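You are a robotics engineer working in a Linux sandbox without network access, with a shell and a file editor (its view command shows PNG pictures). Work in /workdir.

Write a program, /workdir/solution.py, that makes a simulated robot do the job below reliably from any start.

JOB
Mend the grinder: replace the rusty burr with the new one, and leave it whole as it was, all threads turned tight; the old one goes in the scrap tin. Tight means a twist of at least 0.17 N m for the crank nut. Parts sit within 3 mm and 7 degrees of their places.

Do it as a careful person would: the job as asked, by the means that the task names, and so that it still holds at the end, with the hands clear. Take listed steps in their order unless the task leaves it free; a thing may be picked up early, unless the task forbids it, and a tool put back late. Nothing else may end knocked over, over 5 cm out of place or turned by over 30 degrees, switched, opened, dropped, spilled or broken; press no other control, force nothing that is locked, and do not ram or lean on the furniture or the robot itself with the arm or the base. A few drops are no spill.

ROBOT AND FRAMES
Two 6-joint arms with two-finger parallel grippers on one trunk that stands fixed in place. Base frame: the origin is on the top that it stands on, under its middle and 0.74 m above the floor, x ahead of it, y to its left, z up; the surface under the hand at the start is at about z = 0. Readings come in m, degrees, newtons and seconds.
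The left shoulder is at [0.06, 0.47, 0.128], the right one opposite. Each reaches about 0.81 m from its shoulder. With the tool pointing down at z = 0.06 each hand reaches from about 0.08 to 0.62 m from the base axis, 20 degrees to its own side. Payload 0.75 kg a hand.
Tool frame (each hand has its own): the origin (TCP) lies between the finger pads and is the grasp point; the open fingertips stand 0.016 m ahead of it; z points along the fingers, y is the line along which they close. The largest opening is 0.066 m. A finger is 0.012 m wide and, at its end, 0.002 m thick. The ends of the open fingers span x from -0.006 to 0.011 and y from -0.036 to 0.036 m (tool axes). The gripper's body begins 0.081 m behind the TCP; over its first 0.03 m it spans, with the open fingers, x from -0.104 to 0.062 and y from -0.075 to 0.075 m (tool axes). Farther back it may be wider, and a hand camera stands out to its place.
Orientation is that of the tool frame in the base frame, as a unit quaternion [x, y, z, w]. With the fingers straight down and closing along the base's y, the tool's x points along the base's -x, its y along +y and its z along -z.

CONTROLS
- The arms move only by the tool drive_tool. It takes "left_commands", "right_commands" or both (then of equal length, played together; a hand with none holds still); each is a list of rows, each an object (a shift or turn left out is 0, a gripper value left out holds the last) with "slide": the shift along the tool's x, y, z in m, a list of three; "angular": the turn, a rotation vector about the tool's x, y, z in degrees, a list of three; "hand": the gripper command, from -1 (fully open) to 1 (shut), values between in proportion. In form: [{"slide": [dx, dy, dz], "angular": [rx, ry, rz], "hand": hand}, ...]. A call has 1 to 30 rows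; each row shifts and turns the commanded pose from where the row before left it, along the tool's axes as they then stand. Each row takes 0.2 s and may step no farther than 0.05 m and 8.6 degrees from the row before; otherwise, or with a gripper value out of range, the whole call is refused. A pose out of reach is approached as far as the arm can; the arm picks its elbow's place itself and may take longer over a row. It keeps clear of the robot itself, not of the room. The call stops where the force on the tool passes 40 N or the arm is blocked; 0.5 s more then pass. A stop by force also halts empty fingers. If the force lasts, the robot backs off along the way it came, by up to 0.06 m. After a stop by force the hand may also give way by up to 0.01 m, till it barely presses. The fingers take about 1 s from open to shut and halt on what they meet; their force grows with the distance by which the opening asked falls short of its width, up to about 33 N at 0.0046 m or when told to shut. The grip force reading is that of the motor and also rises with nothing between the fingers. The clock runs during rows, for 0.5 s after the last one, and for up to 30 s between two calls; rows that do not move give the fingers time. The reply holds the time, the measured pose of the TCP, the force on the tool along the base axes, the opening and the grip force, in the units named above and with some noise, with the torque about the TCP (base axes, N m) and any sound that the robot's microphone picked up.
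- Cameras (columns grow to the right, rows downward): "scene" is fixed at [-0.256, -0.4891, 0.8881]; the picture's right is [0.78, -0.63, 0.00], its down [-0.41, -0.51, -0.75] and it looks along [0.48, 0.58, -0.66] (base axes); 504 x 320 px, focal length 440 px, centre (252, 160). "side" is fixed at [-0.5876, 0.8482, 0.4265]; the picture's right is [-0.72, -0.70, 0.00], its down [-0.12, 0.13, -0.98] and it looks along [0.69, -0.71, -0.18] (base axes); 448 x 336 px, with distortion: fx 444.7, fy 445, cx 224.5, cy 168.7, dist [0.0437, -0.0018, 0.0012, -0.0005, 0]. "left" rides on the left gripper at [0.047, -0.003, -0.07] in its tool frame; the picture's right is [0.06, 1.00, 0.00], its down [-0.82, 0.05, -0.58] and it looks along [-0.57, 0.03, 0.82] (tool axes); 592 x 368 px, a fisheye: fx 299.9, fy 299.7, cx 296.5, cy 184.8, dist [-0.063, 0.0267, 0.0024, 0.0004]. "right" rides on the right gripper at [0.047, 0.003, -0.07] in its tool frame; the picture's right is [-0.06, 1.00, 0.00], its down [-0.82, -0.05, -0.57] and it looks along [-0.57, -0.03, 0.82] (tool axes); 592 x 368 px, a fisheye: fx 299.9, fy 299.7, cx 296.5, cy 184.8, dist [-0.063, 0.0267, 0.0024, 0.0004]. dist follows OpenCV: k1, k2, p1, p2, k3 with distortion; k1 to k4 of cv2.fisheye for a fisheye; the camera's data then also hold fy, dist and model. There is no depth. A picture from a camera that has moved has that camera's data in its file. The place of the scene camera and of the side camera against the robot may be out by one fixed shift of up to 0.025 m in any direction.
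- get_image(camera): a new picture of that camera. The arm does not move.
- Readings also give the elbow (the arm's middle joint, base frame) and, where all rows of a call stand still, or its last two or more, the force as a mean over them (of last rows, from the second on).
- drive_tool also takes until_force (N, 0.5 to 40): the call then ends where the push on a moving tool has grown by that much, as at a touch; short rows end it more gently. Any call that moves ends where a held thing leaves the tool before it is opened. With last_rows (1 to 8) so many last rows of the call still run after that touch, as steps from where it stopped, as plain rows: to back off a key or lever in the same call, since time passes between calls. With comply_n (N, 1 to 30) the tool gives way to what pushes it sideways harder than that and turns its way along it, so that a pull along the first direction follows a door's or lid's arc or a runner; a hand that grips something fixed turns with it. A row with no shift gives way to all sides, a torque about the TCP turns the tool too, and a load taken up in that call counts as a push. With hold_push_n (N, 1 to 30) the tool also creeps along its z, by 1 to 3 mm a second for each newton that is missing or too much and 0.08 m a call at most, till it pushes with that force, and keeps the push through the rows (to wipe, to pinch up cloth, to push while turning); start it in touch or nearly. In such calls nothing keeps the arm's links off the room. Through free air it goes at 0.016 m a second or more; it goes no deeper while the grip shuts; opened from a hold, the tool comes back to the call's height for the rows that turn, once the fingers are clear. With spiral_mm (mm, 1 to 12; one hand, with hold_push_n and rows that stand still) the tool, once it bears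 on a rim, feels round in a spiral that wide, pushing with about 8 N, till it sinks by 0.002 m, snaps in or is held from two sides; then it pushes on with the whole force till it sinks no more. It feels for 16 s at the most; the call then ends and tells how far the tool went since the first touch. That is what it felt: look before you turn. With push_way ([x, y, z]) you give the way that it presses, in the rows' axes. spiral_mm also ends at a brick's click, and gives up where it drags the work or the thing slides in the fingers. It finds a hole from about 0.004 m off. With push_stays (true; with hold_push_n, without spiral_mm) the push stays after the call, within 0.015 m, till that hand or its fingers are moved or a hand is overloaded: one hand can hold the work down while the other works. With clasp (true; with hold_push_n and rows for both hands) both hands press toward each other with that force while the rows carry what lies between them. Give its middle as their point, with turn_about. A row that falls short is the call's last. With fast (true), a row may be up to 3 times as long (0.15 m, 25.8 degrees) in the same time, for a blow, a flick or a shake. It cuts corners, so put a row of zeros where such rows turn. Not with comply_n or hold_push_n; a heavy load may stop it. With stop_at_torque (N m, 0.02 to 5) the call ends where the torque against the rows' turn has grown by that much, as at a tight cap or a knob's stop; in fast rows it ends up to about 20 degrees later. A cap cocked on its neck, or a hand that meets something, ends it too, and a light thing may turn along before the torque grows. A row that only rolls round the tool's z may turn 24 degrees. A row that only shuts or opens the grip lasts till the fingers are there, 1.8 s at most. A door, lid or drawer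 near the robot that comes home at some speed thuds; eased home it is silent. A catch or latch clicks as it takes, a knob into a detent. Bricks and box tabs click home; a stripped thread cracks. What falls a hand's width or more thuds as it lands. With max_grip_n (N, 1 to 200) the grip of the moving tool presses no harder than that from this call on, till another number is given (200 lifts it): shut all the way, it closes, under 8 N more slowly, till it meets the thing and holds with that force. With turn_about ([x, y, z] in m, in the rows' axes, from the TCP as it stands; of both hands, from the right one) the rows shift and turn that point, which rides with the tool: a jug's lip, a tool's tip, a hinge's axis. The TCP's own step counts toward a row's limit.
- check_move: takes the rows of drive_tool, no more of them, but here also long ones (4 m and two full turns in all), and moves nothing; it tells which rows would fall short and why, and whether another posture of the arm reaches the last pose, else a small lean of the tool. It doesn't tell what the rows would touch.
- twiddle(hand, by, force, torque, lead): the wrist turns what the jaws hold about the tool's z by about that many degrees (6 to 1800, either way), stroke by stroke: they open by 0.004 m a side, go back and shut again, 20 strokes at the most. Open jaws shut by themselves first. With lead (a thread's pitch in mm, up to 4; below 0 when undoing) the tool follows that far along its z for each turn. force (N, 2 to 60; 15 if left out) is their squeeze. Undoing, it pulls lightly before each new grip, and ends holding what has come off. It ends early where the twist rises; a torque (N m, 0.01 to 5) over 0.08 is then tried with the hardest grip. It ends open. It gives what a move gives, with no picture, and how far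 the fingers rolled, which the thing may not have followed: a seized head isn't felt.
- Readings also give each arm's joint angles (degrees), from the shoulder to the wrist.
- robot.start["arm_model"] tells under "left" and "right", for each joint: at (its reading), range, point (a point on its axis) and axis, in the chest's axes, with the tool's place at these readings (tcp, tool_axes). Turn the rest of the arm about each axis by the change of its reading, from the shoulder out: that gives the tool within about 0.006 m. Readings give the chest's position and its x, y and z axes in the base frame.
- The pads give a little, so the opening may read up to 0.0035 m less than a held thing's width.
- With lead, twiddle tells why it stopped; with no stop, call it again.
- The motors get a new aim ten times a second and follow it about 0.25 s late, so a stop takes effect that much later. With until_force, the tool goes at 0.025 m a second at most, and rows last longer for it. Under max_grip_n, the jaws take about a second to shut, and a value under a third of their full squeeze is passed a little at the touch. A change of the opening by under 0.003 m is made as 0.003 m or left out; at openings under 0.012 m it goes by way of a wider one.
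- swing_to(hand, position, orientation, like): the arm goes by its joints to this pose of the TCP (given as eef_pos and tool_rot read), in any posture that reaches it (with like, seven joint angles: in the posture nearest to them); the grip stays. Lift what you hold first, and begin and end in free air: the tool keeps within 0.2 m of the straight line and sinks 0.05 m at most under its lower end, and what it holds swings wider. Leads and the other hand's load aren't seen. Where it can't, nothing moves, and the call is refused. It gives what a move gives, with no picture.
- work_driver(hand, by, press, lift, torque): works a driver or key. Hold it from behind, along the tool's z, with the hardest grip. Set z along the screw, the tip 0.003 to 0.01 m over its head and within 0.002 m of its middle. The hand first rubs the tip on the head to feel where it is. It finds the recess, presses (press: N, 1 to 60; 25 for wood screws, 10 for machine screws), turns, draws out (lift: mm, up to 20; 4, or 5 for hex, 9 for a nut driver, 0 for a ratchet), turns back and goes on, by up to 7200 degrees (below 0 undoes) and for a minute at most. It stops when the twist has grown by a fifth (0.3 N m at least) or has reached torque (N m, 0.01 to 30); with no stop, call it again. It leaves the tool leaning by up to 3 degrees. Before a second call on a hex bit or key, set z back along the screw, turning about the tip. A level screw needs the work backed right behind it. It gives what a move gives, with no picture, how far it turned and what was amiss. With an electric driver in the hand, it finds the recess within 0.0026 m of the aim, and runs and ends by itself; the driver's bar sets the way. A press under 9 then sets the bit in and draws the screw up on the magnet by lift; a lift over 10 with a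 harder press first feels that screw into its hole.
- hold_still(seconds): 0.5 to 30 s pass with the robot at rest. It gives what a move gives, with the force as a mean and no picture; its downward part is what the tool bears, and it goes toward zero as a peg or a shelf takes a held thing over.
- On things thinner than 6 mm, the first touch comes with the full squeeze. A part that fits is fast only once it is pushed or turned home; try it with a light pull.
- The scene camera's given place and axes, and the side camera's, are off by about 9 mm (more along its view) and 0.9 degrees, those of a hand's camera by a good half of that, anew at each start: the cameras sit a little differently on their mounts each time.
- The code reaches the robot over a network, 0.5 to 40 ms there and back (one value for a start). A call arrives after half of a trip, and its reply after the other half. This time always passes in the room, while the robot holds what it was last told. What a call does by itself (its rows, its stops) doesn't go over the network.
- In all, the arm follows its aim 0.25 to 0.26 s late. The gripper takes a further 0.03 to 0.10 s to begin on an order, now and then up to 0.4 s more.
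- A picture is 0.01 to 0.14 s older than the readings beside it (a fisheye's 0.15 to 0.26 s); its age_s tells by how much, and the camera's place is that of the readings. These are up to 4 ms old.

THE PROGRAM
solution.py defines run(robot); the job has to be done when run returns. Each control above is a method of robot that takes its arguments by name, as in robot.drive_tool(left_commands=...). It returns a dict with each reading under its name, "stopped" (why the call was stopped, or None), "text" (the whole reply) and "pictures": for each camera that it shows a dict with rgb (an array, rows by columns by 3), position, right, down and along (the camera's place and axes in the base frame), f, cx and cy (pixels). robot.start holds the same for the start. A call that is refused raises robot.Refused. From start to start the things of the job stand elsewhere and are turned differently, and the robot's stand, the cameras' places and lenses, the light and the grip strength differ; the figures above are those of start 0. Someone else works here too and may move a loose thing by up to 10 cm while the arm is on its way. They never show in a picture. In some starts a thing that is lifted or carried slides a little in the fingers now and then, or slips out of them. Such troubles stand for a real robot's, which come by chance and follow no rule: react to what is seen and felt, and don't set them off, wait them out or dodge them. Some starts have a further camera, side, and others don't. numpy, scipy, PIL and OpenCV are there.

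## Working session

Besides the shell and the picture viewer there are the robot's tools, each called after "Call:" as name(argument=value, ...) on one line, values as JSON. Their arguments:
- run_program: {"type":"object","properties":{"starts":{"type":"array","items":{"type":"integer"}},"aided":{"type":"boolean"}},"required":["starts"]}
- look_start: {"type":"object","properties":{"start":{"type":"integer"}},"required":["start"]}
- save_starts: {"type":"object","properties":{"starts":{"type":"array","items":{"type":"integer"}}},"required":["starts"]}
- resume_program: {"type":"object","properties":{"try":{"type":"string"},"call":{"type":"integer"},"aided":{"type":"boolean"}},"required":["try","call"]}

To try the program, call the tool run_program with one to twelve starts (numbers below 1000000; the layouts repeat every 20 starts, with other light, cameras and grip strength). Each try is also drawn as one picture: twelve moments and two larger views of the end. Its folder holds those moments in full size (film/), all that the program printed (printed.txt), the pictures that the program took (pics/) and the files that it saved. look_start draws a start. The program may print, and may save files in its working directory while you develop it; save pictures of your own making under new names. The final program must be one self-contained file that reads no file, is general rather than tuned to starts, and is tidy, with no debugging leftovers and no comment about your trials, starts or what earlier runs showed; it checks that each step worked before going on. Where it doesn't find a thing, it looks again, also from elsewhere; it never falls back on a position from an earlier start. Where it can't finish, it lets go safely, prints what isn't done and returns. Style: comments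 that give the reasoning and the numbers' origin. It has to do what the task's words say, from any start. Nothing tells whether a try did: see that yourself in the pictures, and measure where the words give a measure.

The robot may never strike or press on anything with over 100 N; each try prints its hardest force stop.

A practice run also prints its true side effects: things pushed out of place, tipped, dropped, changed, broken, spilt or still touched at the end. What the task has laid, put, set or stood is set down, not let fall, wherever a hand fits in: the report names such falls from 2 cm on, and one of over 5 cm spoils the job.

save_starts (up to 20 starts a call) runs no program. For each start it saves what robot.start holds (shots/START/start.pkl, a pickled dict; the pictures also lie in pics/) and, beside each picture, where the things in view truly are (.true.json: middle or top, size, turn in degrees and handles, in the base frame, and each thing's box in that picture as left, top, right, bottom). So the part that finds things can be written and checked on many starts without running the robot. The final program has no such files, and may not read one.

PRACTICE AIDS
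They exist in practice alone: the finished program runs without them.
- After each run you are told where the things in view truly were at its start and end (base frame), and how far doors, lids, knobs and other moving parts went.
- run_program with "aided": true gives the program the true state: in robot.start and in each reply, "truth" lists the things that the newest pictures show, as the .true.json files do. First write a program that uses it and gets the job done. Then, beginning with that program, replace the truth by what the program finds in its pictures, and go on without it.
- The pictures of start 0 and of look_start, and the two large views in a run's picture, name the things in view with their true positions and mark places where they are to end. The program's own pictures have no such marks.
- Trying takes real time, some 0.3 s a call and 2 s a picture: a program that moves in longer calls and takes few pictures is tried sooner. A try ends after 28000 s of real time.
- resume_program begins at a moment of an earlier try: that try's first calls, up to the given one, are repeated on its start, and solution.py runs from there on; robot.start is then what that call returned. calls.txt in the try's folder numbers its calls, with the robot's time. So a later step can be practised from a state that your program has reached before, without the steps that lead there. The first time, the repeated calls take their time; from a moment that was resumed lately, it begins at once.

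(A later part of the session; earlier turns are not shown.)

View /workdir/v/a.png

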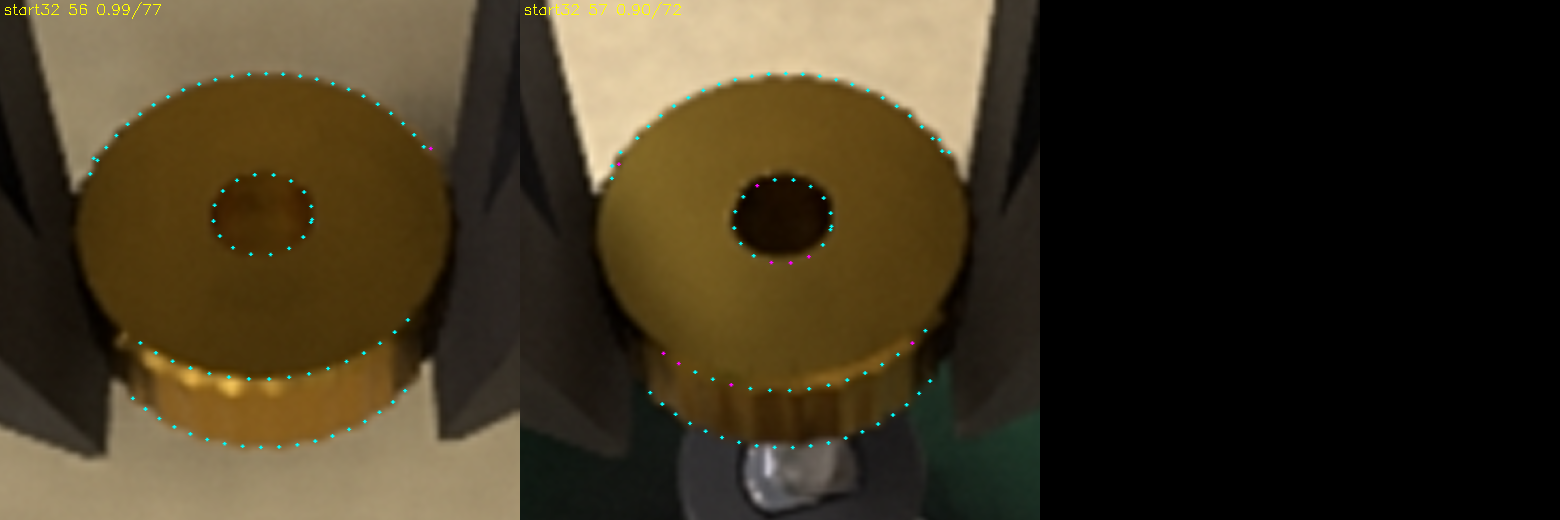

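```bash
cd /workdir; wc -l src/*.py; cat src/a_base.py src/b_vision.py
```

```text
    96 src/a_base.py
   304 src/b_vision.py
   219 src/c_model.py
   283 src/d_hand.py
   237 src/e_room.py
   368 src/f_scene.py
   505 src/g_job.py
  2012 total
import contextlib
import functools
import itertools
import math
from collections import Counter, namedtuple

import cv2
import numpy as np
from numpy.linalg import inv
from scipy.optimize import nnls
from scipy.spatial.transform import Rotation

MM = 0.001
DEG = math.pi / 180
UP = np.array([0.0, 0.0, 1.0])


class Trouble(Exception):
    """The job cannot be finished; the message says why."""


class Setback(Trouble):
    """A step went wrong in a way that a fresh look and another try may mend."""


# ---------------------------------------------------------------- poses (4 x 4 matrices)

def rot(vector):
    return cv2.Rodrigues(np.asarray(vector, float))[0]


def rotvec(R):
    axis = np.array([R[2, 1] - R[1, 2], R[0, 2] - R[2, 0], R[1, 0] - R[0, 1]]) / 2
    sine, cosine = np.linalg.norm(axis), (np.trace(R) - 1) / 2
    if cosine < -0.9:
        return Rotation.from_matrix(R).as_rotvec()
    return axis if sine < 1e-9 else axis * math.atan2(sine, cosine) / sine


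def pose(place=(0, 0, 0), R=None):
    T = np.eye(4)
    T[:3, 3] = place
    if R is not None:
        T[:3, :3] = R
    return T


def upright(x, y, z, yaw=0.0):
    return pose((x, y, z), rot(yaw * UP))


def apply(T, points):
    return np.asarray(points) @ T[:3, :3].T + T[:3, 3]


def gap(A, B):
    """Shift and turn, along the outer frame's axes, that take pose A to pose B."""
    return np.r_[B[:3, 3] - A[:3, 3], rotvec(B[:3, :3] @ A[:3, :3].T)]


def moved(T, step):
    return pose(T[:3, 3] + step[:3], rot(step[3:]) @ T[:3, :3])


def raised(T, height):
    return pose(height * UP) @ T


def yaw_of(T):
    return math.atan2(T[1, 0] - T[0, 1], T[0, 0] + T[1, 1])


def heading_of(tool):
    return math.atan2(-tool[0, 1], tool[1, 1])


def tilt_of(T):
    return math.acos(min(1.0, max(-1.0, T[2, 2])))


def wrap(angle, period=2 * math.pi):
    return (angle + period / 2) % period - period / 2


def toward(angle):
    return np.array([math.cos(angle), math.sin(angle), 0.0])


def square_up(axes):
    u, _, v = np.linalg.svd(np.array(axes, float).T)
    return u @ v


def downward(heading, lean=0.0):
    """Fingers down, the hand camera looking toward heading, the fingers leaning that way."""
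    return rot(heading * UP) @ rot([0, -lean, 0]) @ np.diag([-1.0, 1.0, -1.0])


# ---------------------------------------------------------------- pictures

# Colour of each material as log(r/g), log(g/b) and log brightness, then their spreads, in a
# picture that is balanced on the table top.
COLOURS = {
    "table": ((0.12, 0.29, 5.10), (0.045, 0.07, 0.25)),
    "wood": ((0.41, 0.50, 4.60), (0.09, 0.13, 0.42)),
    "green": ((-0.50, 0.36, 3.75), (0.25, 0.18, 0.55)),
    "brass": ((0.33, 1.40, 4.30), (0.13, 0.40, 0.60)),
    "black": ((0.09, 0.10, 3.75), (0.09, 0.11, 0.42)),
    "red": ((1.35, 0.12, 4.20), (0.35, 0.18, 0.45)),
    "rust": ((0.49, 0.28, 3.95), (0.09, 0.09, 0.45)),
    "steel": ((0.06, 0.08, 5.00), (0.07, 0.09, 0.42)),
}
# Steel takes the colour of what it mirrors, so any edge will do for it.
LOOSE = ("any", "steel")


def sample(image, pixels):
    grid = np.asarray(pixels, np.float32).reshape(len(pixels), -1, 2)
    values = cv2.remap(image, grid[..., 0], grid[..., 1], cv2.INTER_LINEAR,
                       borderMode=cv2.BORDER_REPLICATE)
    return values.reshape(*np.shape(pixels)[:-1], *image.shape[2:])


class View:
    """One picture with its lens, and for each material how well each pixel matches it."""

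    def __init__(self, picture):
        raw = np.asarray(picture["rgb"], np.float32)
        self.height, self.width = raw.shape[:2]
        self.focal = np.array([picture["f"], picture.get("fy", picture["f"])])
        self.centre = np.array([picture["cx"], picture["cy"]])
        self.dist = np.asarray(picture.get("dist", np.zeros(5)), float)
        self.fisheye = picture.get("model") == "fisheye"
        self.T = pose(picture["position"],
                      square_up([picture["right"], picture["down"], picture["along"]]))
        self.rgb = cv2.GaussianBlur(raw, (0, 0), 0.6)
        logs = np.log(self.rgb + 8)
        colour = np.dstack([logs[..., 0] - logs[..., 1], logs[..., 1] - logs[..., 2],
                            np.log(self.rgb.mean(2) + 8)])
        table = np.float32(COLOURS["table"][0])
        on_table = (np.abs(colour - table) < (0.13, 0.14, 0.45)).all(2) & (raw.max(2) < 252)
        if on_table.mean() > 0.04:
            colour -= np.median(colour[on_table], 0) - table
        self.colour = colour
        like = {name: np.exp(-0.5 * (((colour - np.float32(mean)) / np.float32(spread)) ** 2)
                             .sum(2)) / np.float32(np.prod(spread))
                for name, (mean, spread) in COLOURS.items()}
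        total = sum(like.values()) + 0.02
        self.like = {name: value / total for name, value in like.items()}
        self.blurred = {name: cv2.GaussianBlur(like, (0, 0), 1.5) for name, like in self.like.items()}
        self.hidden = np.zeros(raw.shape[:2], np.uint8)

    def project(self, points):
        """Pixels of points given in the camera's frame."""
        X, k = np.asarray(points, float), self.dist
        if self.fisheye:
            r = np.hypot(X[..., 0], X[..., 1]) + 1e-12
            t = np.minimum(np.arctan2(r, X[..., 2]), 1.5)
            t2 = t * t
            bent = t * (1 + t2 * (k[0] + t2 * (k[1] + t2 * (k[2] + t2 * k[3]))))
            return X[..., :2] * (bent / r)[..., None] * self.focal + self.centre
        xy = X[..., :2] / np.maximum(X[..., 2:], 1e-3)
        r2 = np.minimum((xy ** 2).sum(-1, keepdims=True), 2)
        return xy * (1 + r2 * (k[0] + r2 * k[1])) * self.focal + self.centre

    def rays(self, pixels):
        """Unit rays in the camera's frame."""
        xy, k = (np.asarray(pixels, float) - self.centre) / self.focal, self.dist
        t = r = np.linalg.norm(xy, axis=-1, keepdims=True) + 1e-12
        for _ in range(6):
            t2 = t * t
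            higher = t2 * (k[2] + t2 * k[3]) if self.fisheye else 0
            t = r / (1 + t2 * (k[0] + t2 * (k[1] + higher)))
        if not self.fisheye:
            t = np.arctan(t)
        return np.concatenate([xy / r * np.sin(t), np.cos(t)], -1)

    def shows(self, pixels, margin=4):
        inside = ((pixels > margin) & (pixels < (self.width - 1 - margin,
                                                 self.height - 1 - margin))).all(-1)
        return inside & (sample(self.hidden, pixels) == 0)

    def match(self, stuff, points):
        """How much the picture looks like a material at points of the room, and which it shows."""
        pixels = self.project(apply(inv(self.T), points))
        shown = self.shows(pixels)
        return sample(self.like[stuff], pixels) * shown, shown


# ---------------------------------------------------------------- solids and their outlines

class Lathe:
    """A profile of (radius, height) points in mm, swept round an upright axis. rims are the
    points that make an edge. Those of a sharp solid show even against its own material."""

    def __init__(self, stuff, profile, rims=None, at=(0, 0), sharp=False):
        self.stuff, self.sharp, self.profile = stuff, sharp, np.array(profile, float) * MM
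        self.rims = range(len(profile)) if rims is None else rims
        self.at = np.array([*at, 0]) * MM
        self.centre = self.at + self.profile[:, 1].mean() * UP
        self.hull = self.at + np.array([r * toward(a) + z * UP for r, z in self.profile
                                        for a in np.arange(0, 6.2, 0.4 if r > 0.015 else 1)])

    def hit(self, eye, rays):
        o, (dx, dy, dz) = eye - self.at, rays.T
        best = np.full(len(rays), np.inf)
        with np.errstate(divide="ignore", invalid="ignore"):
            for (r0, z0), (r1, z1) in zip(self.profile[:-1], self.profile[1:]):
                if z0 == z1:
                    t = (z0 - o[2]) / dz
                    r = np.hypot(o[0] + t * dx, o[1] + t * dy)
                    best = np.where((t > 0) & (t < best) & ((r - r0) * (r - r1) <= 0), t, best)
                    continue
                slope = (r1 - r0) / (z1 - z0)
                r = r0 + slope * (o[2] - z0)
                a = dx * dx + dy * dy - (slope * dz) ** 2
                b = o[0] * dx + o[1] * dy - r * slope * dz
                root = np.sqrt(b * b - a * (o[0] ** 2 + o[1] ** 2 - r * r))
                for t in ((-b - root) / a, (-b + root) / a):
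                    z = o[2] + t * dz
                    best = np.where((t > 0) & (t < best) & ((z - z0) * (z - z1) <= 0), t, best)
        return best

    def edges(self, eye, step):
        """Points and tangents of the rims, and of the flanks where the sight grazes them."""
        o, points, tangents = eye - self.at, [np.zeros((0, 3))], [np.zeros((0, 3))]
        for r, z in self.profile[list(self.rims)]:
            a = np.linspace(0, 2 * np.pi, max(16, int(2 * np.pi * r / step)), endpoint=False)
            points.append(np.c_[r * np.cos(a), r * np.sin(a), np.full(len(a), z)])
            tangents.append(np.c_[-np.sin(a), np.cos(a), 0 * a])
        for (r0, z0), (r1, z1) in zip(self.profile[:-1], self.profile[1:]):
            if abs(z1 - z0) < 2 * MM:
                continue
            graze = (r0 + (r1 - r0) / (z1 - z0) * (o[2] - z0)) / (math.hypot(*o[:2]) + 1e-9)
            if abs(graze) > 0.98:
                continue
            count = max(1, int(abs(z1 - z0) / step))
            for side in (-1, 1):
                out = toward(math.atan2(o[1], o[0]) + side * math.acos(graze))
                a, b = r0 * out + z0 * UP, r1 * out + z1 * UP
                points.append(a + np.outer((np.arange(count) + 0.5) / count, b - a))
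                tangents.append(np.tile((b - a) / np.linalg.norm(b - a), (count, 1)))
        return np.vstack(points) + self.at, np.vstack(tangents)


class Box:
    """A block between the given x, y and z limits in mm."""

    def __init__(self, stuff, x, y, z, sharp=False):
        self.stuff, self.sharp = stuff, sharp
        self.low, self.high = np.array([x, y, z], float).T * MM
        self.centre = (self.low + self.high) / 2
        self.hull = np.stack(np.meshgrid(*[np.linspace(a, b, 2 + int((b - a) / 0.02)) for a, b
                                           in zip(self.low, self.high)]), -1).reshape(-1, 3)

    def hit(self, eye, rays):
        with np.errstate(divide="ignore", invalid="ignore"):
            a, b = (self.low - eye) / rays, (self.high - eye) / rays
        near, far = np.minimum(a, b).max(1), np.maximum(a, b).min(1)
        return np.where((near <= far) & (near > 0), near, np.inf)

    def edges(self, eye, step):
        points, tangents = [], []
        for i, j, k in ((0, 1, 2), (1, 2, 0), (2, 0, 1)):
            length = self.high[i] - self.low[i]
            count = int(length / step)
            for a in (self.low, self.high):
                for b in (self.low, self.high):
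                    line = np.zeros((count, 3))
                    line[:, i] = self.low[i] + (np.arange(count) + 0.5) / max(count, 1) * length
                    line[:, j], line[:, k] = a[j], b[k]
                    points.append(line)
                    tangents.append(np.tile(np.eye(3)[i], (count, 1)))
        return np.vstack(points), np.vstack(tangents)


def cast(items, rays):
    """Depth and index (-1: none) of the first of the (solid, pose) items that each ray meets."""
    depths = np.array([solid.hit(inv(T)[:3, 3], rays @ T[:3, :3]) for solid, T in items])
    first = depths.min(0)
    return first, np.where(np.isfinite(first), depths.argmin(0), -1)


# Edge points in the camera's frame, their pixels, outward normals and the material within.
Outline = namedtuple("Outline", "points pixels normals stuff")


def normals_of(view, points, tangents):
    pixels = view.project(points)
    along = view.project(points + 1e-4 * tangents) - pixels
    along /= np.linalg.norm(along, axis=1, keepdims=True) + 1e-12
    return pixels, np.c_[along[:, 1], -along[:, 0]]


def outline(view, solids, T, others=(), spacing=5):
    """Visible edges of solids at pose T where the material changes; others may hide them."""
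    eye = inv(T)[:3, 3]
    step = spacing * np.linalg.norm(eye - solids[0].centre) / view.focal[0]
    found = [solid.edges(eye, step) for solid in solids]
    owner = np.concatenate([np.full(len(points), i) for i, (points, _) in enumerate(found)])
    points = apply(T, np.vstack([points for points, _ in found]))
    pixels, normals = normals_of(view, points, np.vstack([t for _, t in found]) @ T[:3, :3].T)
    keep = view.shows(pixels)
    if not keep.any():
        return Outline(*[np.zeros((0, n)) for n in (3, 2, 2)], np.zeros(0, str))
    owner, points, pixels, normals = owner[keep], points[keep], pixels[keep], normals[keep]
    items = [(solid, T) for solid in solids] + list(others)
    depth, index = cast(items, view.rays(np.vstack([pixels, pixels + normals, pixels - normals])))
    depth, (_, ahead, behind) = depth[:len(pixels)], np.split(index, 3)
    flip = (ahead == owner) & (behind != owner)
    normals[flip] *= -1
    inner, outer = np.where(flip, ahead, behind), np.where(flip, behind, ahead)
    stuff = np.array([solid.stuff for solid, _ in items] + ["none"])
    covered = np.linalg.norm(points, axis=1) - depth
    border = ((covered < 4 * MM) & (inner == owner) & (stuff[inner] != stuff[outer])
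              & (stuff[inner] != "mirror"))
    crease = (covered < MM) & np.array([solid.sharp for solid in solids])[owner]
    keep = np.r_[np.flatnonzero(border), np.flatnonzero(crease)]
    # Edges that are seen one upon another count once.
    keep = keep[np.unique(pixels[keep] // 3 @ (1, 1000), return_index=True)[1]]
    return Outline(points[keep], pixels[keep], normals[keep],
                   np.where(border, stuff[inner], "any")[keep])


# ---------------------------------------------------------------- fitting outlines to a picture

def find_edges(view, edge, reach):
    """How far along each normal the material ends (pixels), and how sure that is (0 to 1)."""
    s = np.arange(-reach - 2, reach + 2.01, 0.5)
    across = np.c_[-edge.normals[:, 1], edge.normals[:, 0]]
    grid = (edge.pixels[:, None, None] + s[None, :, None, None] * edge.normals[:, None, None]
            + np.array([-1, 0, 1])[None, None, :, None] * across[:, None, None])
    rgb = sample(view.rgb, grid).mean(2)
    like = np.zeros(rgb.shape[:2])
    for stuff in set(edge.stuff):
        mine = edge.stuff == stuff
        like[mine] = -s / 8 if stuff in LOOSE else sample(view.like[stuff], grid[mine]).mean(2)
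    change = np.linalg.norm(rgb[:, 2:] - rgb[:, :-2], axis=2)[:, 2:-2]
    inner, s = change[:, 1:-1], s[4:-4]
    contrast = inner / (rgb.mean(2)[:, 4:-4] + 20)
    score = (((inner >= change[:, :-2]) & (inner > change[:, 2:]))
             * np.clip(like[:, :-8] - like[:, 8:], 0, 1) * np.minimum(contrast / 0.12, 1)
             * (1 + 0.3 * np.minimum(contrast, 1)) * (1 - 0.3 * (s / reach) ** 2))
    rows, best = np.arange(len(score)), score.argmax(1)
    a, b, c = (change[rows, best + i] for i in range(3))
    score = score[rows, best]
    return (s[best] + np.clip(0.25 * (a - c) / np.minimum(a - 2 * b + c, -1e-6), -0.5, 0.5),
            np.minimum(score / 0.5, 1) * (score > 0.12))


def best_shift(view, edge, reach):
    """The shift in pixels that lays an outline best over its materials, and how well it lies."""
    steps = np.linspace(-reach, reach, 2 * int(reach / 2.5) + 1) * (reach >= 2.5)
    shifts = np.stack(np.meshgrid(steps, steps), -1).reshape(-1, 2)
    total = np.zeros(len(shifts))
    for stuff in set(edge.stuff) - {"any"}:
        mine = np.flatnonzero(edge.stuff == stuff)
        some, like = mine[::max(1, len(mine) // 60)], view.blurred[stuff]
        at, out = edge.pixels[some][:, None] + shifts, 3 * edge.normals[some][:, None]
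        total += len(mine) ** 0.5 * (sample(like, at - out) - sample(like, at + out)).mean(0)
    return shifts[total.argmax()], total.max()


# A fitted pose, its information matrix (shift and turn of the frame that was fitted), the share of
# the outline that the picture bears out, the number of such points, and whether that is proof.
Fit = namedtuple("Fit", "T info share count sure")
NO_FIT = Fit(np.eye(4), np.zeros((6, 6)), 0.0, 0, False)


def fit(view, outline_at, guess, spread, about, shift=0, reaches=(9, 6, 4, 3, 2, 2)):
    """Moves a pose (in the camera's frame) till its outline lies on the picture's edges.

    spread is how far the guess is trusted, as shifts and turns of the frame "about" that rides
    on the thing; with shift, the outline is first sought that many pixels round the guess.
    """
    start = T = guess @ about
    prior = np.diag(1 / np.square(spread))
    for reach in ([None] if shift else []) + list(reaches):
        edge = outline_at(T @ inv(about))
        if len(edge.pixels) < 12:
            return NO_FIT
        slope = np.stack([((view.project(edge.points + 1e-5 * axis) - edge.pixels)
                           * edge.normals).sum(1) / 1e-5 for axis in T[:3, :3].T], 1)
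        J = np.c_[slope, np.cross(apply(inv(T), edge.points), slope)]
        if reach is None:
            off, sure, reach = edge.normals @ best_shift(view, edge, shift)[0], 1.0, 1000
        else:
            off, sure = find_edges(view, edge, reach)
        back, step = gap(np.eye(4), inv(T) @ start), np.zeros(6)
        for _ in range(5):
            # Neighbouring points share their errors, so each counts as good to one pixel.
            weight = sure / (1 + ((off - J @ step) / max(0.5, reach / 4)) ** 2)
            info = J.T @ (J * weight[:, None])
            step = np.linalg.solve(info + prior, J.T @ (weight * off) + prior @ back)
        T = T @ moved(np.eye(4), step)
    good = (sure > 0) & (np.abs(off - J @ step) < 1.2)
    # Where any edge will do, print and clutter bear out more of an outline by chance.
    chance = 0.55 + 0.17 * np.isin(edge.stuff, LOOSE).mean()
    return Fit(T @ inv(about), info, good.mean(), int(good.sum()),
               good.mean() > chance and good.sum() >= 16)
```

```bash
cd /workdir; cat src/c_model.py src/d_hand.py
```

```text
# ---------------------------------------------------------------- the things of the job

OPEN = 0.066
# The middle of the pads' last centimetre, in the tool frame.
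PAD = np.array([4, 0, 14]) * MM
SHAFT_TIP = 194 * MM
TIN_FLOOR = 4 * MM
ALL_ROUND = range(-165, 181, 15)

# A disc or ring by which a thing is first noticed: material, centre, inner and outer radius.
Blob = namedtuple("Blob", "stuff centre inner outer")
# The tool's pose in a part's frame, the opening that it reads there, and how awkward that is.
Grip = namedtuple("Grip", "T width cost")


class Thing:
    """Something to be found in pictures. Its sizes are in mm, measured in close pictures; those
    of the grinder's parts are given as they sit in the whole grinder, crank toward -y.

    It looks the same after a turn by period (0: any turn). rests are the ways it can lie on a
    table, as a tilt about y after a turn about z, in degrees.
    """

    def __init__(self, name, solids, blobs, period=2 * math.pi, rests=((0, 0),)):
        self.name, self.solids, self.period = name, solids, period
        self.blobs = [Blob(stuff, np.array(centre) * MM, inner * MM, outer * MM)
                      for stuff, centre, inner, outer in blobs]
        self.rests = [rot([0, tilt * DEG, 0]) @ rot(turn * DEG * UP) for tilt, turn in rests]
        self.hull = np.vstack([solid.hull for solid in solids])
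        self.foot = self.hull[:, 2].min()
        self.middle = pose((self.hull.min(0) + self.hull.max(0)) / 2)
        self.size = np.linalg.norm(np.ptp(self.hull, axis=0))
        self.T, self.seen, self.marks = None, False, []

    def points(self, T=None):
        return apply(self.T if T is None else T, self.hull)

    def centre(self, T=None):
        return ((self.T if T is None else T) @ self.middle)[:3, 3]

    def alike(self, T):
        """Of the poses that look like T, the one nearest to the last known."""
        turn = 0 if self.T is None else yaw_of(inv(self.T) @ T)
        return T @ upright(0, 0, 0, (wrap(turn, self.period) if self.period else 0) - turn)

    def lying(self, place, R):
        """The pose with the turn R whose middle is over place and whose lowest point is at it."""
        T = pose(place, R) @ inv(self.middle)
        return raised(T, place[2] - self.points(T)[:, 2].min())


class Part(Thing):
    """A thing that is carried. On the way to its seat it has to enter something at each of the
    heights in gates. With its grips it can be seated; rescues take it up however it has fallen.
    On its side it rests just as well after a turn about its axis by roll."""

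    def __init__(self, name, solids, blobs, period, rests, roll, gates, grips, rescues):
        super().__init__(name, solids, blobs, period, rests)
        self.gates, self.grips, self.rescues = [gate * MM for gate in gates], grips, rescues
        self.marks = [solid for solid in solids if isinstance(solid, Box) and period == math.pi]
        self.pad = apply(grips[0].T, PAD)[2]
        self.clear = max(self.gates[0], SHAFT_TIP - self.foot)
        self.layings = np.array([rest @ rot(turn * DEG * UP) for rest in self.rests
                                 for turn in range(0, 360, roll)])

    def clearance(self, grip, ups):
        """The open hand's least height over a table on which the part lies, for each of the
        directions ups in its frame. The hand may lean 4 degrees more than is read."""
        shape = hand_points(opening(grip.width))
        hand = apply(grip.T, shape) @ ups.T - 4 * DEG * (PAD[2] - shape[:, 2:])
        return hand.min(0) - (self.hull @ ups.T).min(0)

    def laying(self, grip, upright_worth=2.0):
        """The best way to lay the part down with a grip, and its price. That counts the part's
        tilt, the hand's lean and, most of all, any want of room for the hand."""
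        ups = self.layings[:, 2]
        cost = (upright_worth * np.arccos(ups[:, 2].clip(-1, 1)) + slant(-ups @ grip.T[:3, 2])
                + 2 * np.maximum(0, -self.clearance(grip, ups)) / MM)
        return self.layings[cost.argmin()], cost.min()


def slant(cosine):
    """The price of a hand that leans from straight down: 1 at 45 degrees."""
    return (np.arccos(np.clip(cosine, -1, 1)) / (45 * DEG)) ** 2


def grips_on(pad, width, turns, leans, at=(0, 0), point=PAD, cost=0.0):
    """Grips across an upright cylinder, with the given point of the tool at the height pad."""
    return [Grip(pose(np.array([*at, pad]) * MM, downward(turn * DEG, lean * DEG)) @ pose(-point),
                 width * MM, cost) for turn in turns for lean in leans]


def opening(width):
    return min(OPEN, width + 0.024)


def body():
    """Bare steel only mirrors what is round it, so it hides things but gives no outline."""
    return Thing("grinder", [
        Box("wood", (-60.2, 60.2), (-60.2, 60.2), (88.8, 97)),
        Box("wood", (-54.5, 54.5), (-54.5, 54.5), (10, 88.8)),
        Box("wood", (-61.2, 61.2), (-77, 77), (0, 10)),
        Box("mirror", (-72, -54), (-7, 7), (27, 41)),
        Lathe("black", [(31.9, 97), (31.9, 107.5), (26, 107.5)], rims=[0, 1]),
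        Lathe("mirror", [(5, 97), (5, 180), (3, 180), (3, 194), (0, 194)], rims=[]),
    ], [("green", (0, 0, 150), 24, 48)])


def tin():
    walls = ([Box("red", x, (-53, 53), (0, 25)) for x in ((-63, -62), (62, 63))]
             + [Box("red", (-63, 63), y, (0, 25)) for y in ((-53, -52), (52, 53))])
    return Thing("scrap tin", [Box("red", (-62, 62), (-52, 52), (0, 4))] + walls,
                 [("red", (0, 0, 15), 0, 58)], math.pi)


def nut():
    """It is held on the wrist's axis, so that the last joint alone can turn it."""
    return Part("crank nut", [
        Lathe("brass", [(3.2, 181), (7, 181), (7, 186), (12.05, 186), (12.7, 186.65),
                        (12.7, 194.35), (12.05, 195)], rims=range(1, 6)),
        Lathe("brass", [(12.05, 195), (3.2, 195), (3.2, 181)], sharp=True),
    ], [("brass", (0, 0, 190), 4, 12)], 0, [(0, 0), (43, 0), (90, 0), (180, 0)], roll=15,
        gates=[13], grips=grips_on(185.5, 23.8, ALL_ROUND, [0], point=PAD * UP),
        rescues=grips_on(188.5, 23.8, ALL_ROUND, ALL_ROUND))


def crank():
    """It tumbles about its long arm, so a rescue takes the knob along that, clear of the arm."""
    return Part("crank", [
        Lathe("black", [(4, 169), (10.9, 169), (10.9, 181), (4, 181)], rims=[1, 2]),
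        Box("black", (-6.9, 6.9), (-89, 0), (169.5, 174)),
        Lathe("wood", [(7, 174), (7, 181.1), (12.9, 189), (12.9, 203.9), (10.6, 207.5), (7, 209),
                       (0, 209)], rims=range(6), at=(0, -82.2)),
    ], [("wood", (0, -82.2, 197), 0, 12), ("black", (0, 0, 175), 4, 11)], 2 * math.pi,
        [(tilt, 0) for tilt in (0, 75, -75, 132, -132)], roll=360,
        gates=[25, 11], grips=grips_on(175, 21.5, (-90, 90), [12]),
        rescues=grips_on(196, 25.5, ALL_ROUND, range(-120, 121, 15), at=(0, -82.2)))


def hopper():
    """Its enamel is so glossy that the cone's outside may take any colour. A rescue takes the
    hub from above or, as it barely fits between the fingers, at some cost the collar from below."""
    return Part("hopper", [
        Lathe("green", [(50.3, 151), (50.3, 152), (47.7, 152), (25.5, 118), (25.5, 107),
                        (29.1, 107), (29.1, 119.5)], rims=[0, 1, 4, 5], sharp=True),
        Lathe("any", [(29.1, 119.5), (50.3, 151)], rims=[1]),
        Lathe("green", [(5, 138), (10.9, 138), (10.9, 169), (5, 169)], rims=[1, 2], sharp=True),
        Box("green", (-4, 4), (-44, 44), (142, 147), sharp=True),
    ], [("green", (0, 0, 145), 20, 46)], math.pi, [(0, 0), (64, 0), (157, 0), (180, 0)], roll=15,
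        gates=[56, 42, 12], grips=grips_on(153, 21.5, (-90, 90), [12]),
        rescues=grips_on(160, 21.5, ALL_ROUND, range(-45, 46, 15))
        + grips_on(113, 57.5, ALL_ROUND, [*range(-180, -104, 10), *range(110, 180, 10)], cost=1))


def burr(name, face, wall):
    """A ring with two ears, held above them for its seat and between them for a rescue from
    below. The new one's faces look grey, while its walls mirror the table."""
    ears = [Box(face, (-8.4, 8.4), y, (97, 106), sharp=True) for y in ((24, 32.1), (-32.1, -24))]
    return Part(name, [
        Lathe(face, [(24.9, 118.3), (24.9, 119), (20.6, 119)], rims=[1, 2], sharp=True),
        Lathe(face, [(16.6, 97), (24.9, 97), (24.9, 97.7)], rims=[1], sharp=True),
        Lathe(wall, [(24.9, 97.7), (24.9, 118.3)], rims=[]),
        Lathe(wall, [(20.6, 119), (16.6, 97)], rims=[]),
    ] + ears, [(face, (0, 0, 108), 17, 25)], math.pi,
        [(0, 0), (90, -30), (90, 0), (90, 30), (180, 0)], roll=180, gates=[11],
        grips=[grip for turn in range(-60, 61, 15) for grip in
               grips_on(114.3, 49.5, (turn - 90, turn + 90), (12, 24), cost=(turn / 60) ** 2)],
        rescues=grips_on(114.3, 49.5, ALL_ROUND, range(-45, 46, 15))
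        + grips_on(108, 49.5, (-120, -90, -60, 60, 90, 120), ALL_ROUND))


@functools.lru_cache
def hand_points(width):
    """Points on the fingers, their rail, the camera, the motor's box and the wrist."""
    half = width / MM / 2
    blocks = [((0, 10), (half, half + 3), 16), ((-8, 14), (half, half + 10), -6),
              ((-18, 18), (half, half + 20), -28), ((-27, 20), (half, half + 32), -52),
              ((-28, 28), (0, 80), -72), ((40, 66), (0, 22), -58), ((-104, -50), (0, 45), -94),
              ((-50, 62), (0, 45), -100), ((-50, 62), (0, 45), -125), ((-45, 45), (0, 45), -150),
              ((-45, 45), (0, 45), -175)]
    points = np.vstack([Box("black", x, y, (z, z)).hull for x, y, z in blocks])
    return np.unique(np.vstack([points, points * (1, -1, 1)]), axis=0)


def finger_edges(width):
    """Three straight outline edges of each finger, as (side, from, to) in the tool frame."""
    for side in (-1, 1):
        near, far = (np.array([x * MM, side * width / 2, 16 * MM]) for x in (9.6, -0.8))
        yield side, far + 55 * MM * np.array([-0.37, side * 0.10, -1]), far
        yield side, far, near
        yield side, near, near + 22 * MM * np.array([0.20, side * 0.43, -1])


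def finger_outline(view, width, T):
    points, tangents = [], []
    for side, a, b in finger_edges(width):
        share = np.linspace(0.12, 0.88, max(8, int(np.linalg.norm(b - a) / (1.5 * MM))))
        points.append(a + np.outer(share, b - a))
        tangents.append(np.tile(side * (b - a), (len(share), 1)))
    points = apply(T, np.vstack(points))
    pixels, normals = normals_of(view, points, np.vstack(tangents) @ T[:3, :3].T)
    keep = view.shows(pixels)
    return Outline(points[keep], pixels[keep], normals[keep], np.full(keep.sum(), "black"))


def hide_fingers(view, width, T):
    """Marks the pixels that the fingers and their carriers cover."""
    for side in (-1, 1):
        corners = np.array([(-27, 7, -54), (-0.8, 0, 16), (9.6, 0, 16), (13.6, 8.6, -4),
                            (17, 30, -20), (18, 70, -22), (-27, 90, -54)]) * (MM, side * MM, MM)
        corners[:, 1] += side * width / 2
        rim = np.vstack([np.linspace(a, b, 10) for a, b in zip(corners, np.roll(corners, -1, 0))])
        shape = [np.round(view.project(apply(T, rim))).astype(np.int32)]
        cv2.fillPoly(view.hidden, shape, 1)
        cv2.polylines(view.hidden, shape, True, 1, 7)
    view.hidden[view.rays(np.dstack(np.meshgrid(np.arange(view.width), np.arange(view.height))))
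                [..., 2] < 0.47] = 1


# ---------------------------------------------------------------- one arm and its camera

JOINTS = [0, 1, 3, 4, 5, 6]
# Friction lets each joint stand anywhere within this band round its command (measured by
# running the joints slowly to and fro).
PLAY = np.array([0.72, 1.45, 1.2, 0.35, 0.5, 0.65]) * DEG
# From arm_model: the wrist lies this far behind the TCP, and two links of about equal length
# join it to the shoulder. At REACH the elbow is still bent by 15 degrees.
WRIST, LINK, REACH = 0.2, 0.303, 0.601


class Hand:
    """An arm. Its poses are true ones: the readings plus joint offsets found by its camera."""

    def __init__(self, robot, side):
        self.robot, self.side = robot, side
        model, chest = robot.start["arm_model"][side], np.array(robot.start["chest position"])
        self.tool = pose(np.array(model["tcp"]) + chest, square_up(model["tool_axes"]))
        self.points, axes = np.array(model["point"])[JOINTS] + chest, np.array(model["axis"])[JOINTS]
        # The arms mirror each other. Here the last joint of both counts the way a nut is undone.
        self.signs = np.r_[np.ones(5), -np.sign(axes[5] @ self.tool[:3, 2])]
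        self.axes = axes * (self.signs / np.linalg.norm(axes, axis=1))[:, None]
        self.at = np.radians(model["at"])[JOINTS] * self.signs
        self.range = np.radians(model["range"])[JOINTS].T + [[DEG], [-DEG]]
        self.shoulder = self.points[1]
        self.offset, self.sag = np.zeros(6), np.zeros(6)
        self.load, self.held, self.squeezed, self.clearest = None, None, 0.0, 0.0
        self.read(robot.start)
        view = View(robot.start["pictures"][side])
        self.eye = inv(self.T) @ view.T
        self.eye_known = self.find_fingers(view)
        self.reset_command()

    def fk(self, q):
        """Tool pose and Jacobian at joint angles q."""
        T, axes, points = np.eye(4), [], []
        for axis, point, angle in zip(self.axes, self.points, q - self.at):
            axes.append(T[:3, :3] @ axis)
            points.append(apply(T, point))
            R = rot(axis * angle)
            T = T @ pose(point - R @ point, R)
        T, axes = T @ self.tool, np.array(axes)
        return T, np.vstack([np.cross(axes, T[:3, 3] - np.array(points)).T, axes.T])

    def ik(self, T, q):
        """Joint readings near q that bring the tool truly to T, or None."""
        q = q + self.offset
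        for _ in range(40):
            now, J = self.fk(q)
            error = gap(now, T)
            if np.abs(error).max() < 5e-6:
                return q - self.offset
            step = np.linalg.solve(J.T @ J + 1e-6 * np.eye(6), J.T @ error)
            q = q + step * min(1, 0.4 / np.abs(step).max())
            q[2] = max(q[2], 3 * DEG)
        return None

    @property
    def T(self):
        return self.fk(self.q + self.offset)[0]

    def bearing(self, place):
        return math.atan2(place[1] - self.shoulder[1], place[0] - self.shoulder[0])

    def roll_at(self, T):
        """The last joint's angle with the tool at T."""
        return wrap(heading_of(T) - self.bearing(T[:3, 3]))

    def links(self, T):
        """Wrist and elbow with the tool at T."""
        wrist = T[:3, 3] - WRIST * T[:3, 2]
        out = wrist - self.shoulder
        over = UP - out * out[2] / (out @ out)
        rise = math.sqrt(max(0.0, LINK ** 2 - out @ out / 4))
        return wrist, self.shoulder + out / 2 + rise * over / np.linalg.norm(over)

    def strain(self, T):
        """0 for an easy posture, rising to about 1 at a joint's limit, and infinite beyond.
        A wrist that is nearly straight spins wildly for small moves, so that is a limit too.
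        An arm that is folded up would bring a camera that looks back against its own base."""
        wrist, elbow = self.links(T)
        span, forearm = np.linalg.norm(wrist - self.shoulder), (wrist - elbow) / LINK
        bend = math.acos(np.clip(forearm @ T[:3, 2], -1, 1))
        hinge, lateral = np.cross(forearm, T[:3, 2]), toward(self.bearing(wrist) + math.pi / 2)
        roll = abs(math.atan2(hinge @ T[:3, 0], hinge @ T[:3, 1]))
        if (span > REACH or math.hypot(*(wrist - self.shoulder)[:2]) < 0.16 or roll > 160 * DEG
                or abs(self.roll_at(T)) > 160 * DEG or not 20 * DEG < bend < 123 * DEG
                or hinge @ lateral < 0 or span < 0.26 and roll > 85 * DEG):
            return math.inf
        return (max(0.0, span - 0.54) / (REACH - 0.54)) ** 2 + 0.5 * (roll / math.pi) ** 2

    def headroom(self, T):
        """How far the tool can rise from T."""
        out = self.links(T)[0] - self.shoulder
        return min(math.sqrt(max(0.0, REACH ** 2 - out[:2] @ out[:2])) - out[2], 0.38 - T[2, 3])

    def between(self, A, B, share):
        """A pose on the way from A to B that turns the way the last joint's range allows."""
        turn = (self.bearing(B[:3, 3]) + self.roll_at(B)) - (self.bearing(A[:3, 3]) + self.roll_at(A))
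        tilt = rotvec(rot(-turn * UP) @ B[:3, :3] @ A[:3, :3].T)
        return pose(A[:3, 3] + share * (B[:3, 3] - A[:3, 3]),
                    rot(share * turn * UP) @ rot(share * tilt) @ A[:3, :3])

    def read(self, reply):
        side = self.side
        told = pose(reply[side + "_eef_pos"],
                    Rotation.from_quat(reply[side + "_tool_rot"]).as_matrix())
        q = np.radians(reply[side + "_joint angles"])[JOINTS] * self.signs
        # Angles come in steps of 0.1 degree, the place in steps of 0.1 mm: blend the two.
        T, J = self.fk(q)
        weight = np.repeat([1 / 1e-4, 1 / 1.2e-3], 3)
        A = J * weight[:, None]
        self.q = q + np.linalg.solve(A.T @ A + np.eye(6) / 8e-4 ** 2, A.T @ (gap(T, told) * weight))
        self.width = reply[side + "_gripper_width"]
        self.force = np.array(reply[side + "_wrist_force"])
        self.twist = reply[side + "_ft_torque"][2]
        return reply

    def reset_command(self):
        """Rows count from the commanded pose, which no reading tells. A swing of no length sets
        it to where the arm stands; where that is refused, it is near there anyway."""
        self.command, T = self.q.copy(), self.fk(self.q)[0]
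        with contextlib.suppress(self.robot.Refused):
            self.read(self.robot.swing_to(
                hand=self.side, position=T[:3, 3].tolist(),
                orientation=Rotation.from_matrix(T[:3, :3]).as_quat().tolist(),
                like=np.insert(self.q * self.signs / DEG, 2, 0).tolist()))

    def rows(self, start, end):
        """The rows from one joint command to the next, halved till they are short enough."""
        step = gap(np.eye(4), inv(self.fk(start)[0]) @ self.fk(end)[0])
        most = 22 if np.array_equal(start[:5], end[:5]) else 8.4
        if np.linalg.norm(step[:3]) > 0.048 or np.linalg.norm(step[3:]) > most * DEG:
            return self.rows(start, (start + end) / 2) + self.rows((start + end) / 2, end)
        return [{"slide": step[:3].tolist(), "angular": (step[3:] / DEG).tolist()}]

    def send(self, commands, rest=0, **options):
        """Drives through joint commands and stands still for rest rows. Tells if it was stopped."""
        commands, stopped = np.clip(commands, *self.range), None
        rows = sum(map(self.rows, [self.command, *commands], commands), []) + [{}] * rest
        while rows and not stopped:
            call, rows = {self.side + "_commands": rows[:30]}, rows[30:]
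            reply = self.read(self.robot.drive_tool(**call, **options))
            stopped = reply["stopped"] or "out of reach" in reply["text"] and "fell short"
        self.command = commands[-1]
        if stopped:
            self.reset_command()
        if self.load and (abs(self.width - self.squeezed) > 5 * MM
                          or "left the tool" in (stopped or "")):
            part = self.load
            self.let_go()
            raise Setback(f"the {part.name} slipped out of the fingers")
        if stopped and not (options and "torque" in stopped):
            raise Setback(f"the {self.side} arm {stopped}")
        return bool(stopped)

    def follow(self, path, touching=False):
        """Runs through joint readings, leading each joint by half its play the way it turns.
        What a joint still trails by in free air is its sag under the load."""
        for piece in np.array_split(np.array(path), math.ceil(len(path) / 27)):
            start, last, command = self.q, self.q, self.command
            sense, commands = np.zeros(6), []
            for q in piece:
                turns = np.abs(q - last) > 0.1 * DEG
                sense = np.where(turns, np.sign(q - last), sense)
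                command = np.where(turns, q + self.sag + 0.85 * sense * PLAY / 2, command)
                last = np.where(turns, q, last)
                commands.append(command)
            self.send(commands, rest=1)
            slid = (sense != 0) & (np.abs(self.q - start) > 0.3 * DEG) & (not touching)
            lag = self.command - self.q - 0.85 * sense * PLAY / 2
            self.sag += slid * 0.5 * (lag - self.sag)

    def line(self, *poses, step=0.015, touching=False):
        """Moves the tool in straight lines through poses, by step or 6 degrees a row at most."""
        start, q, path = self.T, self.q, []
        for T in poses:
            turn = np.linalg.norm(gap(start, self.between(start, T, 0.25))[3:]) * 4
            count = max(1, math.ceil(np.linalg.norm(T[:3, 3] - start[:3, 3]) / step),
                        math.ceil(turn / (6 * DEG)))
            for i in range(1, count + 1):
                q = self.ik(self.between(start, T, i / count), q)
                if q is None:
                    raise Setback(f"the {self.side} arm cannot reach {np.round(T[:3, 3], 3)}")
                path.append(q)
            start = T
        self.follow(path, touching)

    def settle(self, T, within=0.5 * MM, tries=8, height=3.0):
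        """Creeps onto T, by choice with the joints that friction already lets slide that way.
        The height may be off by so many times more. Joints that stick and slip cannot make the
        smallest steps, so each try asks for less."""
        weight = np.array([1, 1, 0.5, 0.08, 0.08, 0.08])
        for _ in range(tries):
            now, J = self.fk(self.q + self.offset)
            error = gap(now, T)
            if (math.hypot(*error[:2]) < within and abs(error[2]) < height * within
                    and np.linalg.norm(error[3:]) < max(0.8 * DEG, within / 0.06)):
                return True
            within *= 1.2
            A, lag = J * weight[:, None], self.command - self.q - self.sag
            lever = np.linalg.norm(A, axis=0)
            slack = np.maximum(0, 0.4 - np.r_[lag / PLAY, -lag / PLAY])
            cost = np.diag(np.tile(lever, 2) * (0.12 + 0.7 * slack))
            both = nnls(np.vstack([np.c_[A, -A], cost]), np.r_[error * weight, np.zeros(12)])[0]
            step = both[:6] - both[6:]
            jump = np.sign(step) * np.maximum(0, 0.275 * PLAY - np.sign(step) * lag)
            step = np.clip((np.abs(step) * lever > 0.2 * MM) * (step + jump), -2 * DEG, 2 * DEG)
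            self.send([self.command + step])
        return False

    def sink(self, drop, over=None):
        """A small step down. The heavy joints slide on evenly, as they need not turn back, while
        the light wrist steers toward the pose over. Tells how far the tool really sank."""
        now, J = self.fk(self.q + self.offset)
        step = np.linalg.solve(J, [0, 0, -drop, 0, 0, 0])
        if over is not None:
            step[3:] += 0.8 * np.linalg.solve(J[[0, 1, 5], 3:], gap(now, over)[[0, 1, 5]])
            sense = np.sign(step) * (np.abs(step) > 0.06 * DEG)
            lag = sense * (self.command - self.q - self.sag)
            step[3:] += (sense * np.clip(0.35 * PLAY - lag, 0, 0.8 * PLAY))[3:]
        self.send([self.command + step])
        return now[2, 3] - self.T[2, 3]

    def roll(self, to, step=20 * DEG, **options):
        """Turns the last joint alone; tells whether a stop ended that early."""
        angles = np.linspace(self.command[5], to, 2 + int(abs(to - self.command[5]) / step))
        return self.send([np.r_[self.command[:5], angle] for angle in angles[1:]], 2, **options)

    def relax(self):
        """Takes the push off, so that nothing springs when the fingers open."""
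        self.send([self.q + self.sag])

    def jaws(self, width):
        rows = [{"hand": float(np.clip(1 - 2 * width / OPEN, -1, 1))}]
        self.read(self.robot.drive_tool(**{self.side + "_commands": rows}))

    def take(self, part, grip):
        self.jaws(0)
        if abs(self.width - grip.width) > 3 * MM:
            raise Setback(f"the fingers did not close on the {part.name}")
        # The fingers have pushed it to the middle between them.
        held = inv(self.T) @ part.T
        self.load, self.squeezed, self.clearest = part, self.width, 0.0
        self.held = pose((0, -(held @ grip.T)[1, 3], 0)) @ held

    @property
    def grip(self):
        return Grip(inv(self.held), self.squeezed, 0)

    def let_go(self, width=None):
        if self.load:
            self.load.T, self.load.seen, self.load = self.T @ self.held, False, None
        self.jaws(width or opening(max(self.width, self.squeezed)))

    def look(self):
        """A picture taken at rest, with the camera's true place and the fingers masked out."""
        self.read(self.robot.hold_still(seconds=0.5))
        view = View(self.robot.get_image(camera=self.side)["pictures"][self.side])
        view.T = self.T @ self.eye
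        if not self.eye_known and self.width > OPEN - MM:
            self.eye_known = self.find_fingers(view)
            view.T = self.T @ self.eye
        hide_fingers(view, self.width, inv(self.eye))
        return view

    def find_fingers(self, view):
        """Finds how the camera sits on the hand, from the open fingers' outline."""
        guess = inv(self.eye)
        edge = finger_outline(view, self.width, guess)
        steps = np.arange(-22, 23, 2.0) * MM
        shifts = np.stack(np.meshgrid(steps, steps, steps), -1).reshape(-1, 3)
        black = cv2.GaussianBlur(view.like["black"], (0, 0), 3)
        at, out = view.project(edge.points[::3, None] + shifts), 5 * edge.normals[::3, None]
        best = shifts[(sample(black, at - out) - sample(black, at + out)).mean(0).argmax()]
        found = fit(view, lambda T: finger_outline(view, self.width, T), pose(best) @ guess,
                    [5 * MM] * 3 + [0.35 * DEG, 0.15 * DEG, 0.35 * DEG], pose(PAD))
        say("fingers", self.side, found.share, mmdeg(gap(self.eye, inv(found.T))))  #D
        if found.share > 0.8:
            self.eye = inv(found.T)
        return found.share > 0.8
```

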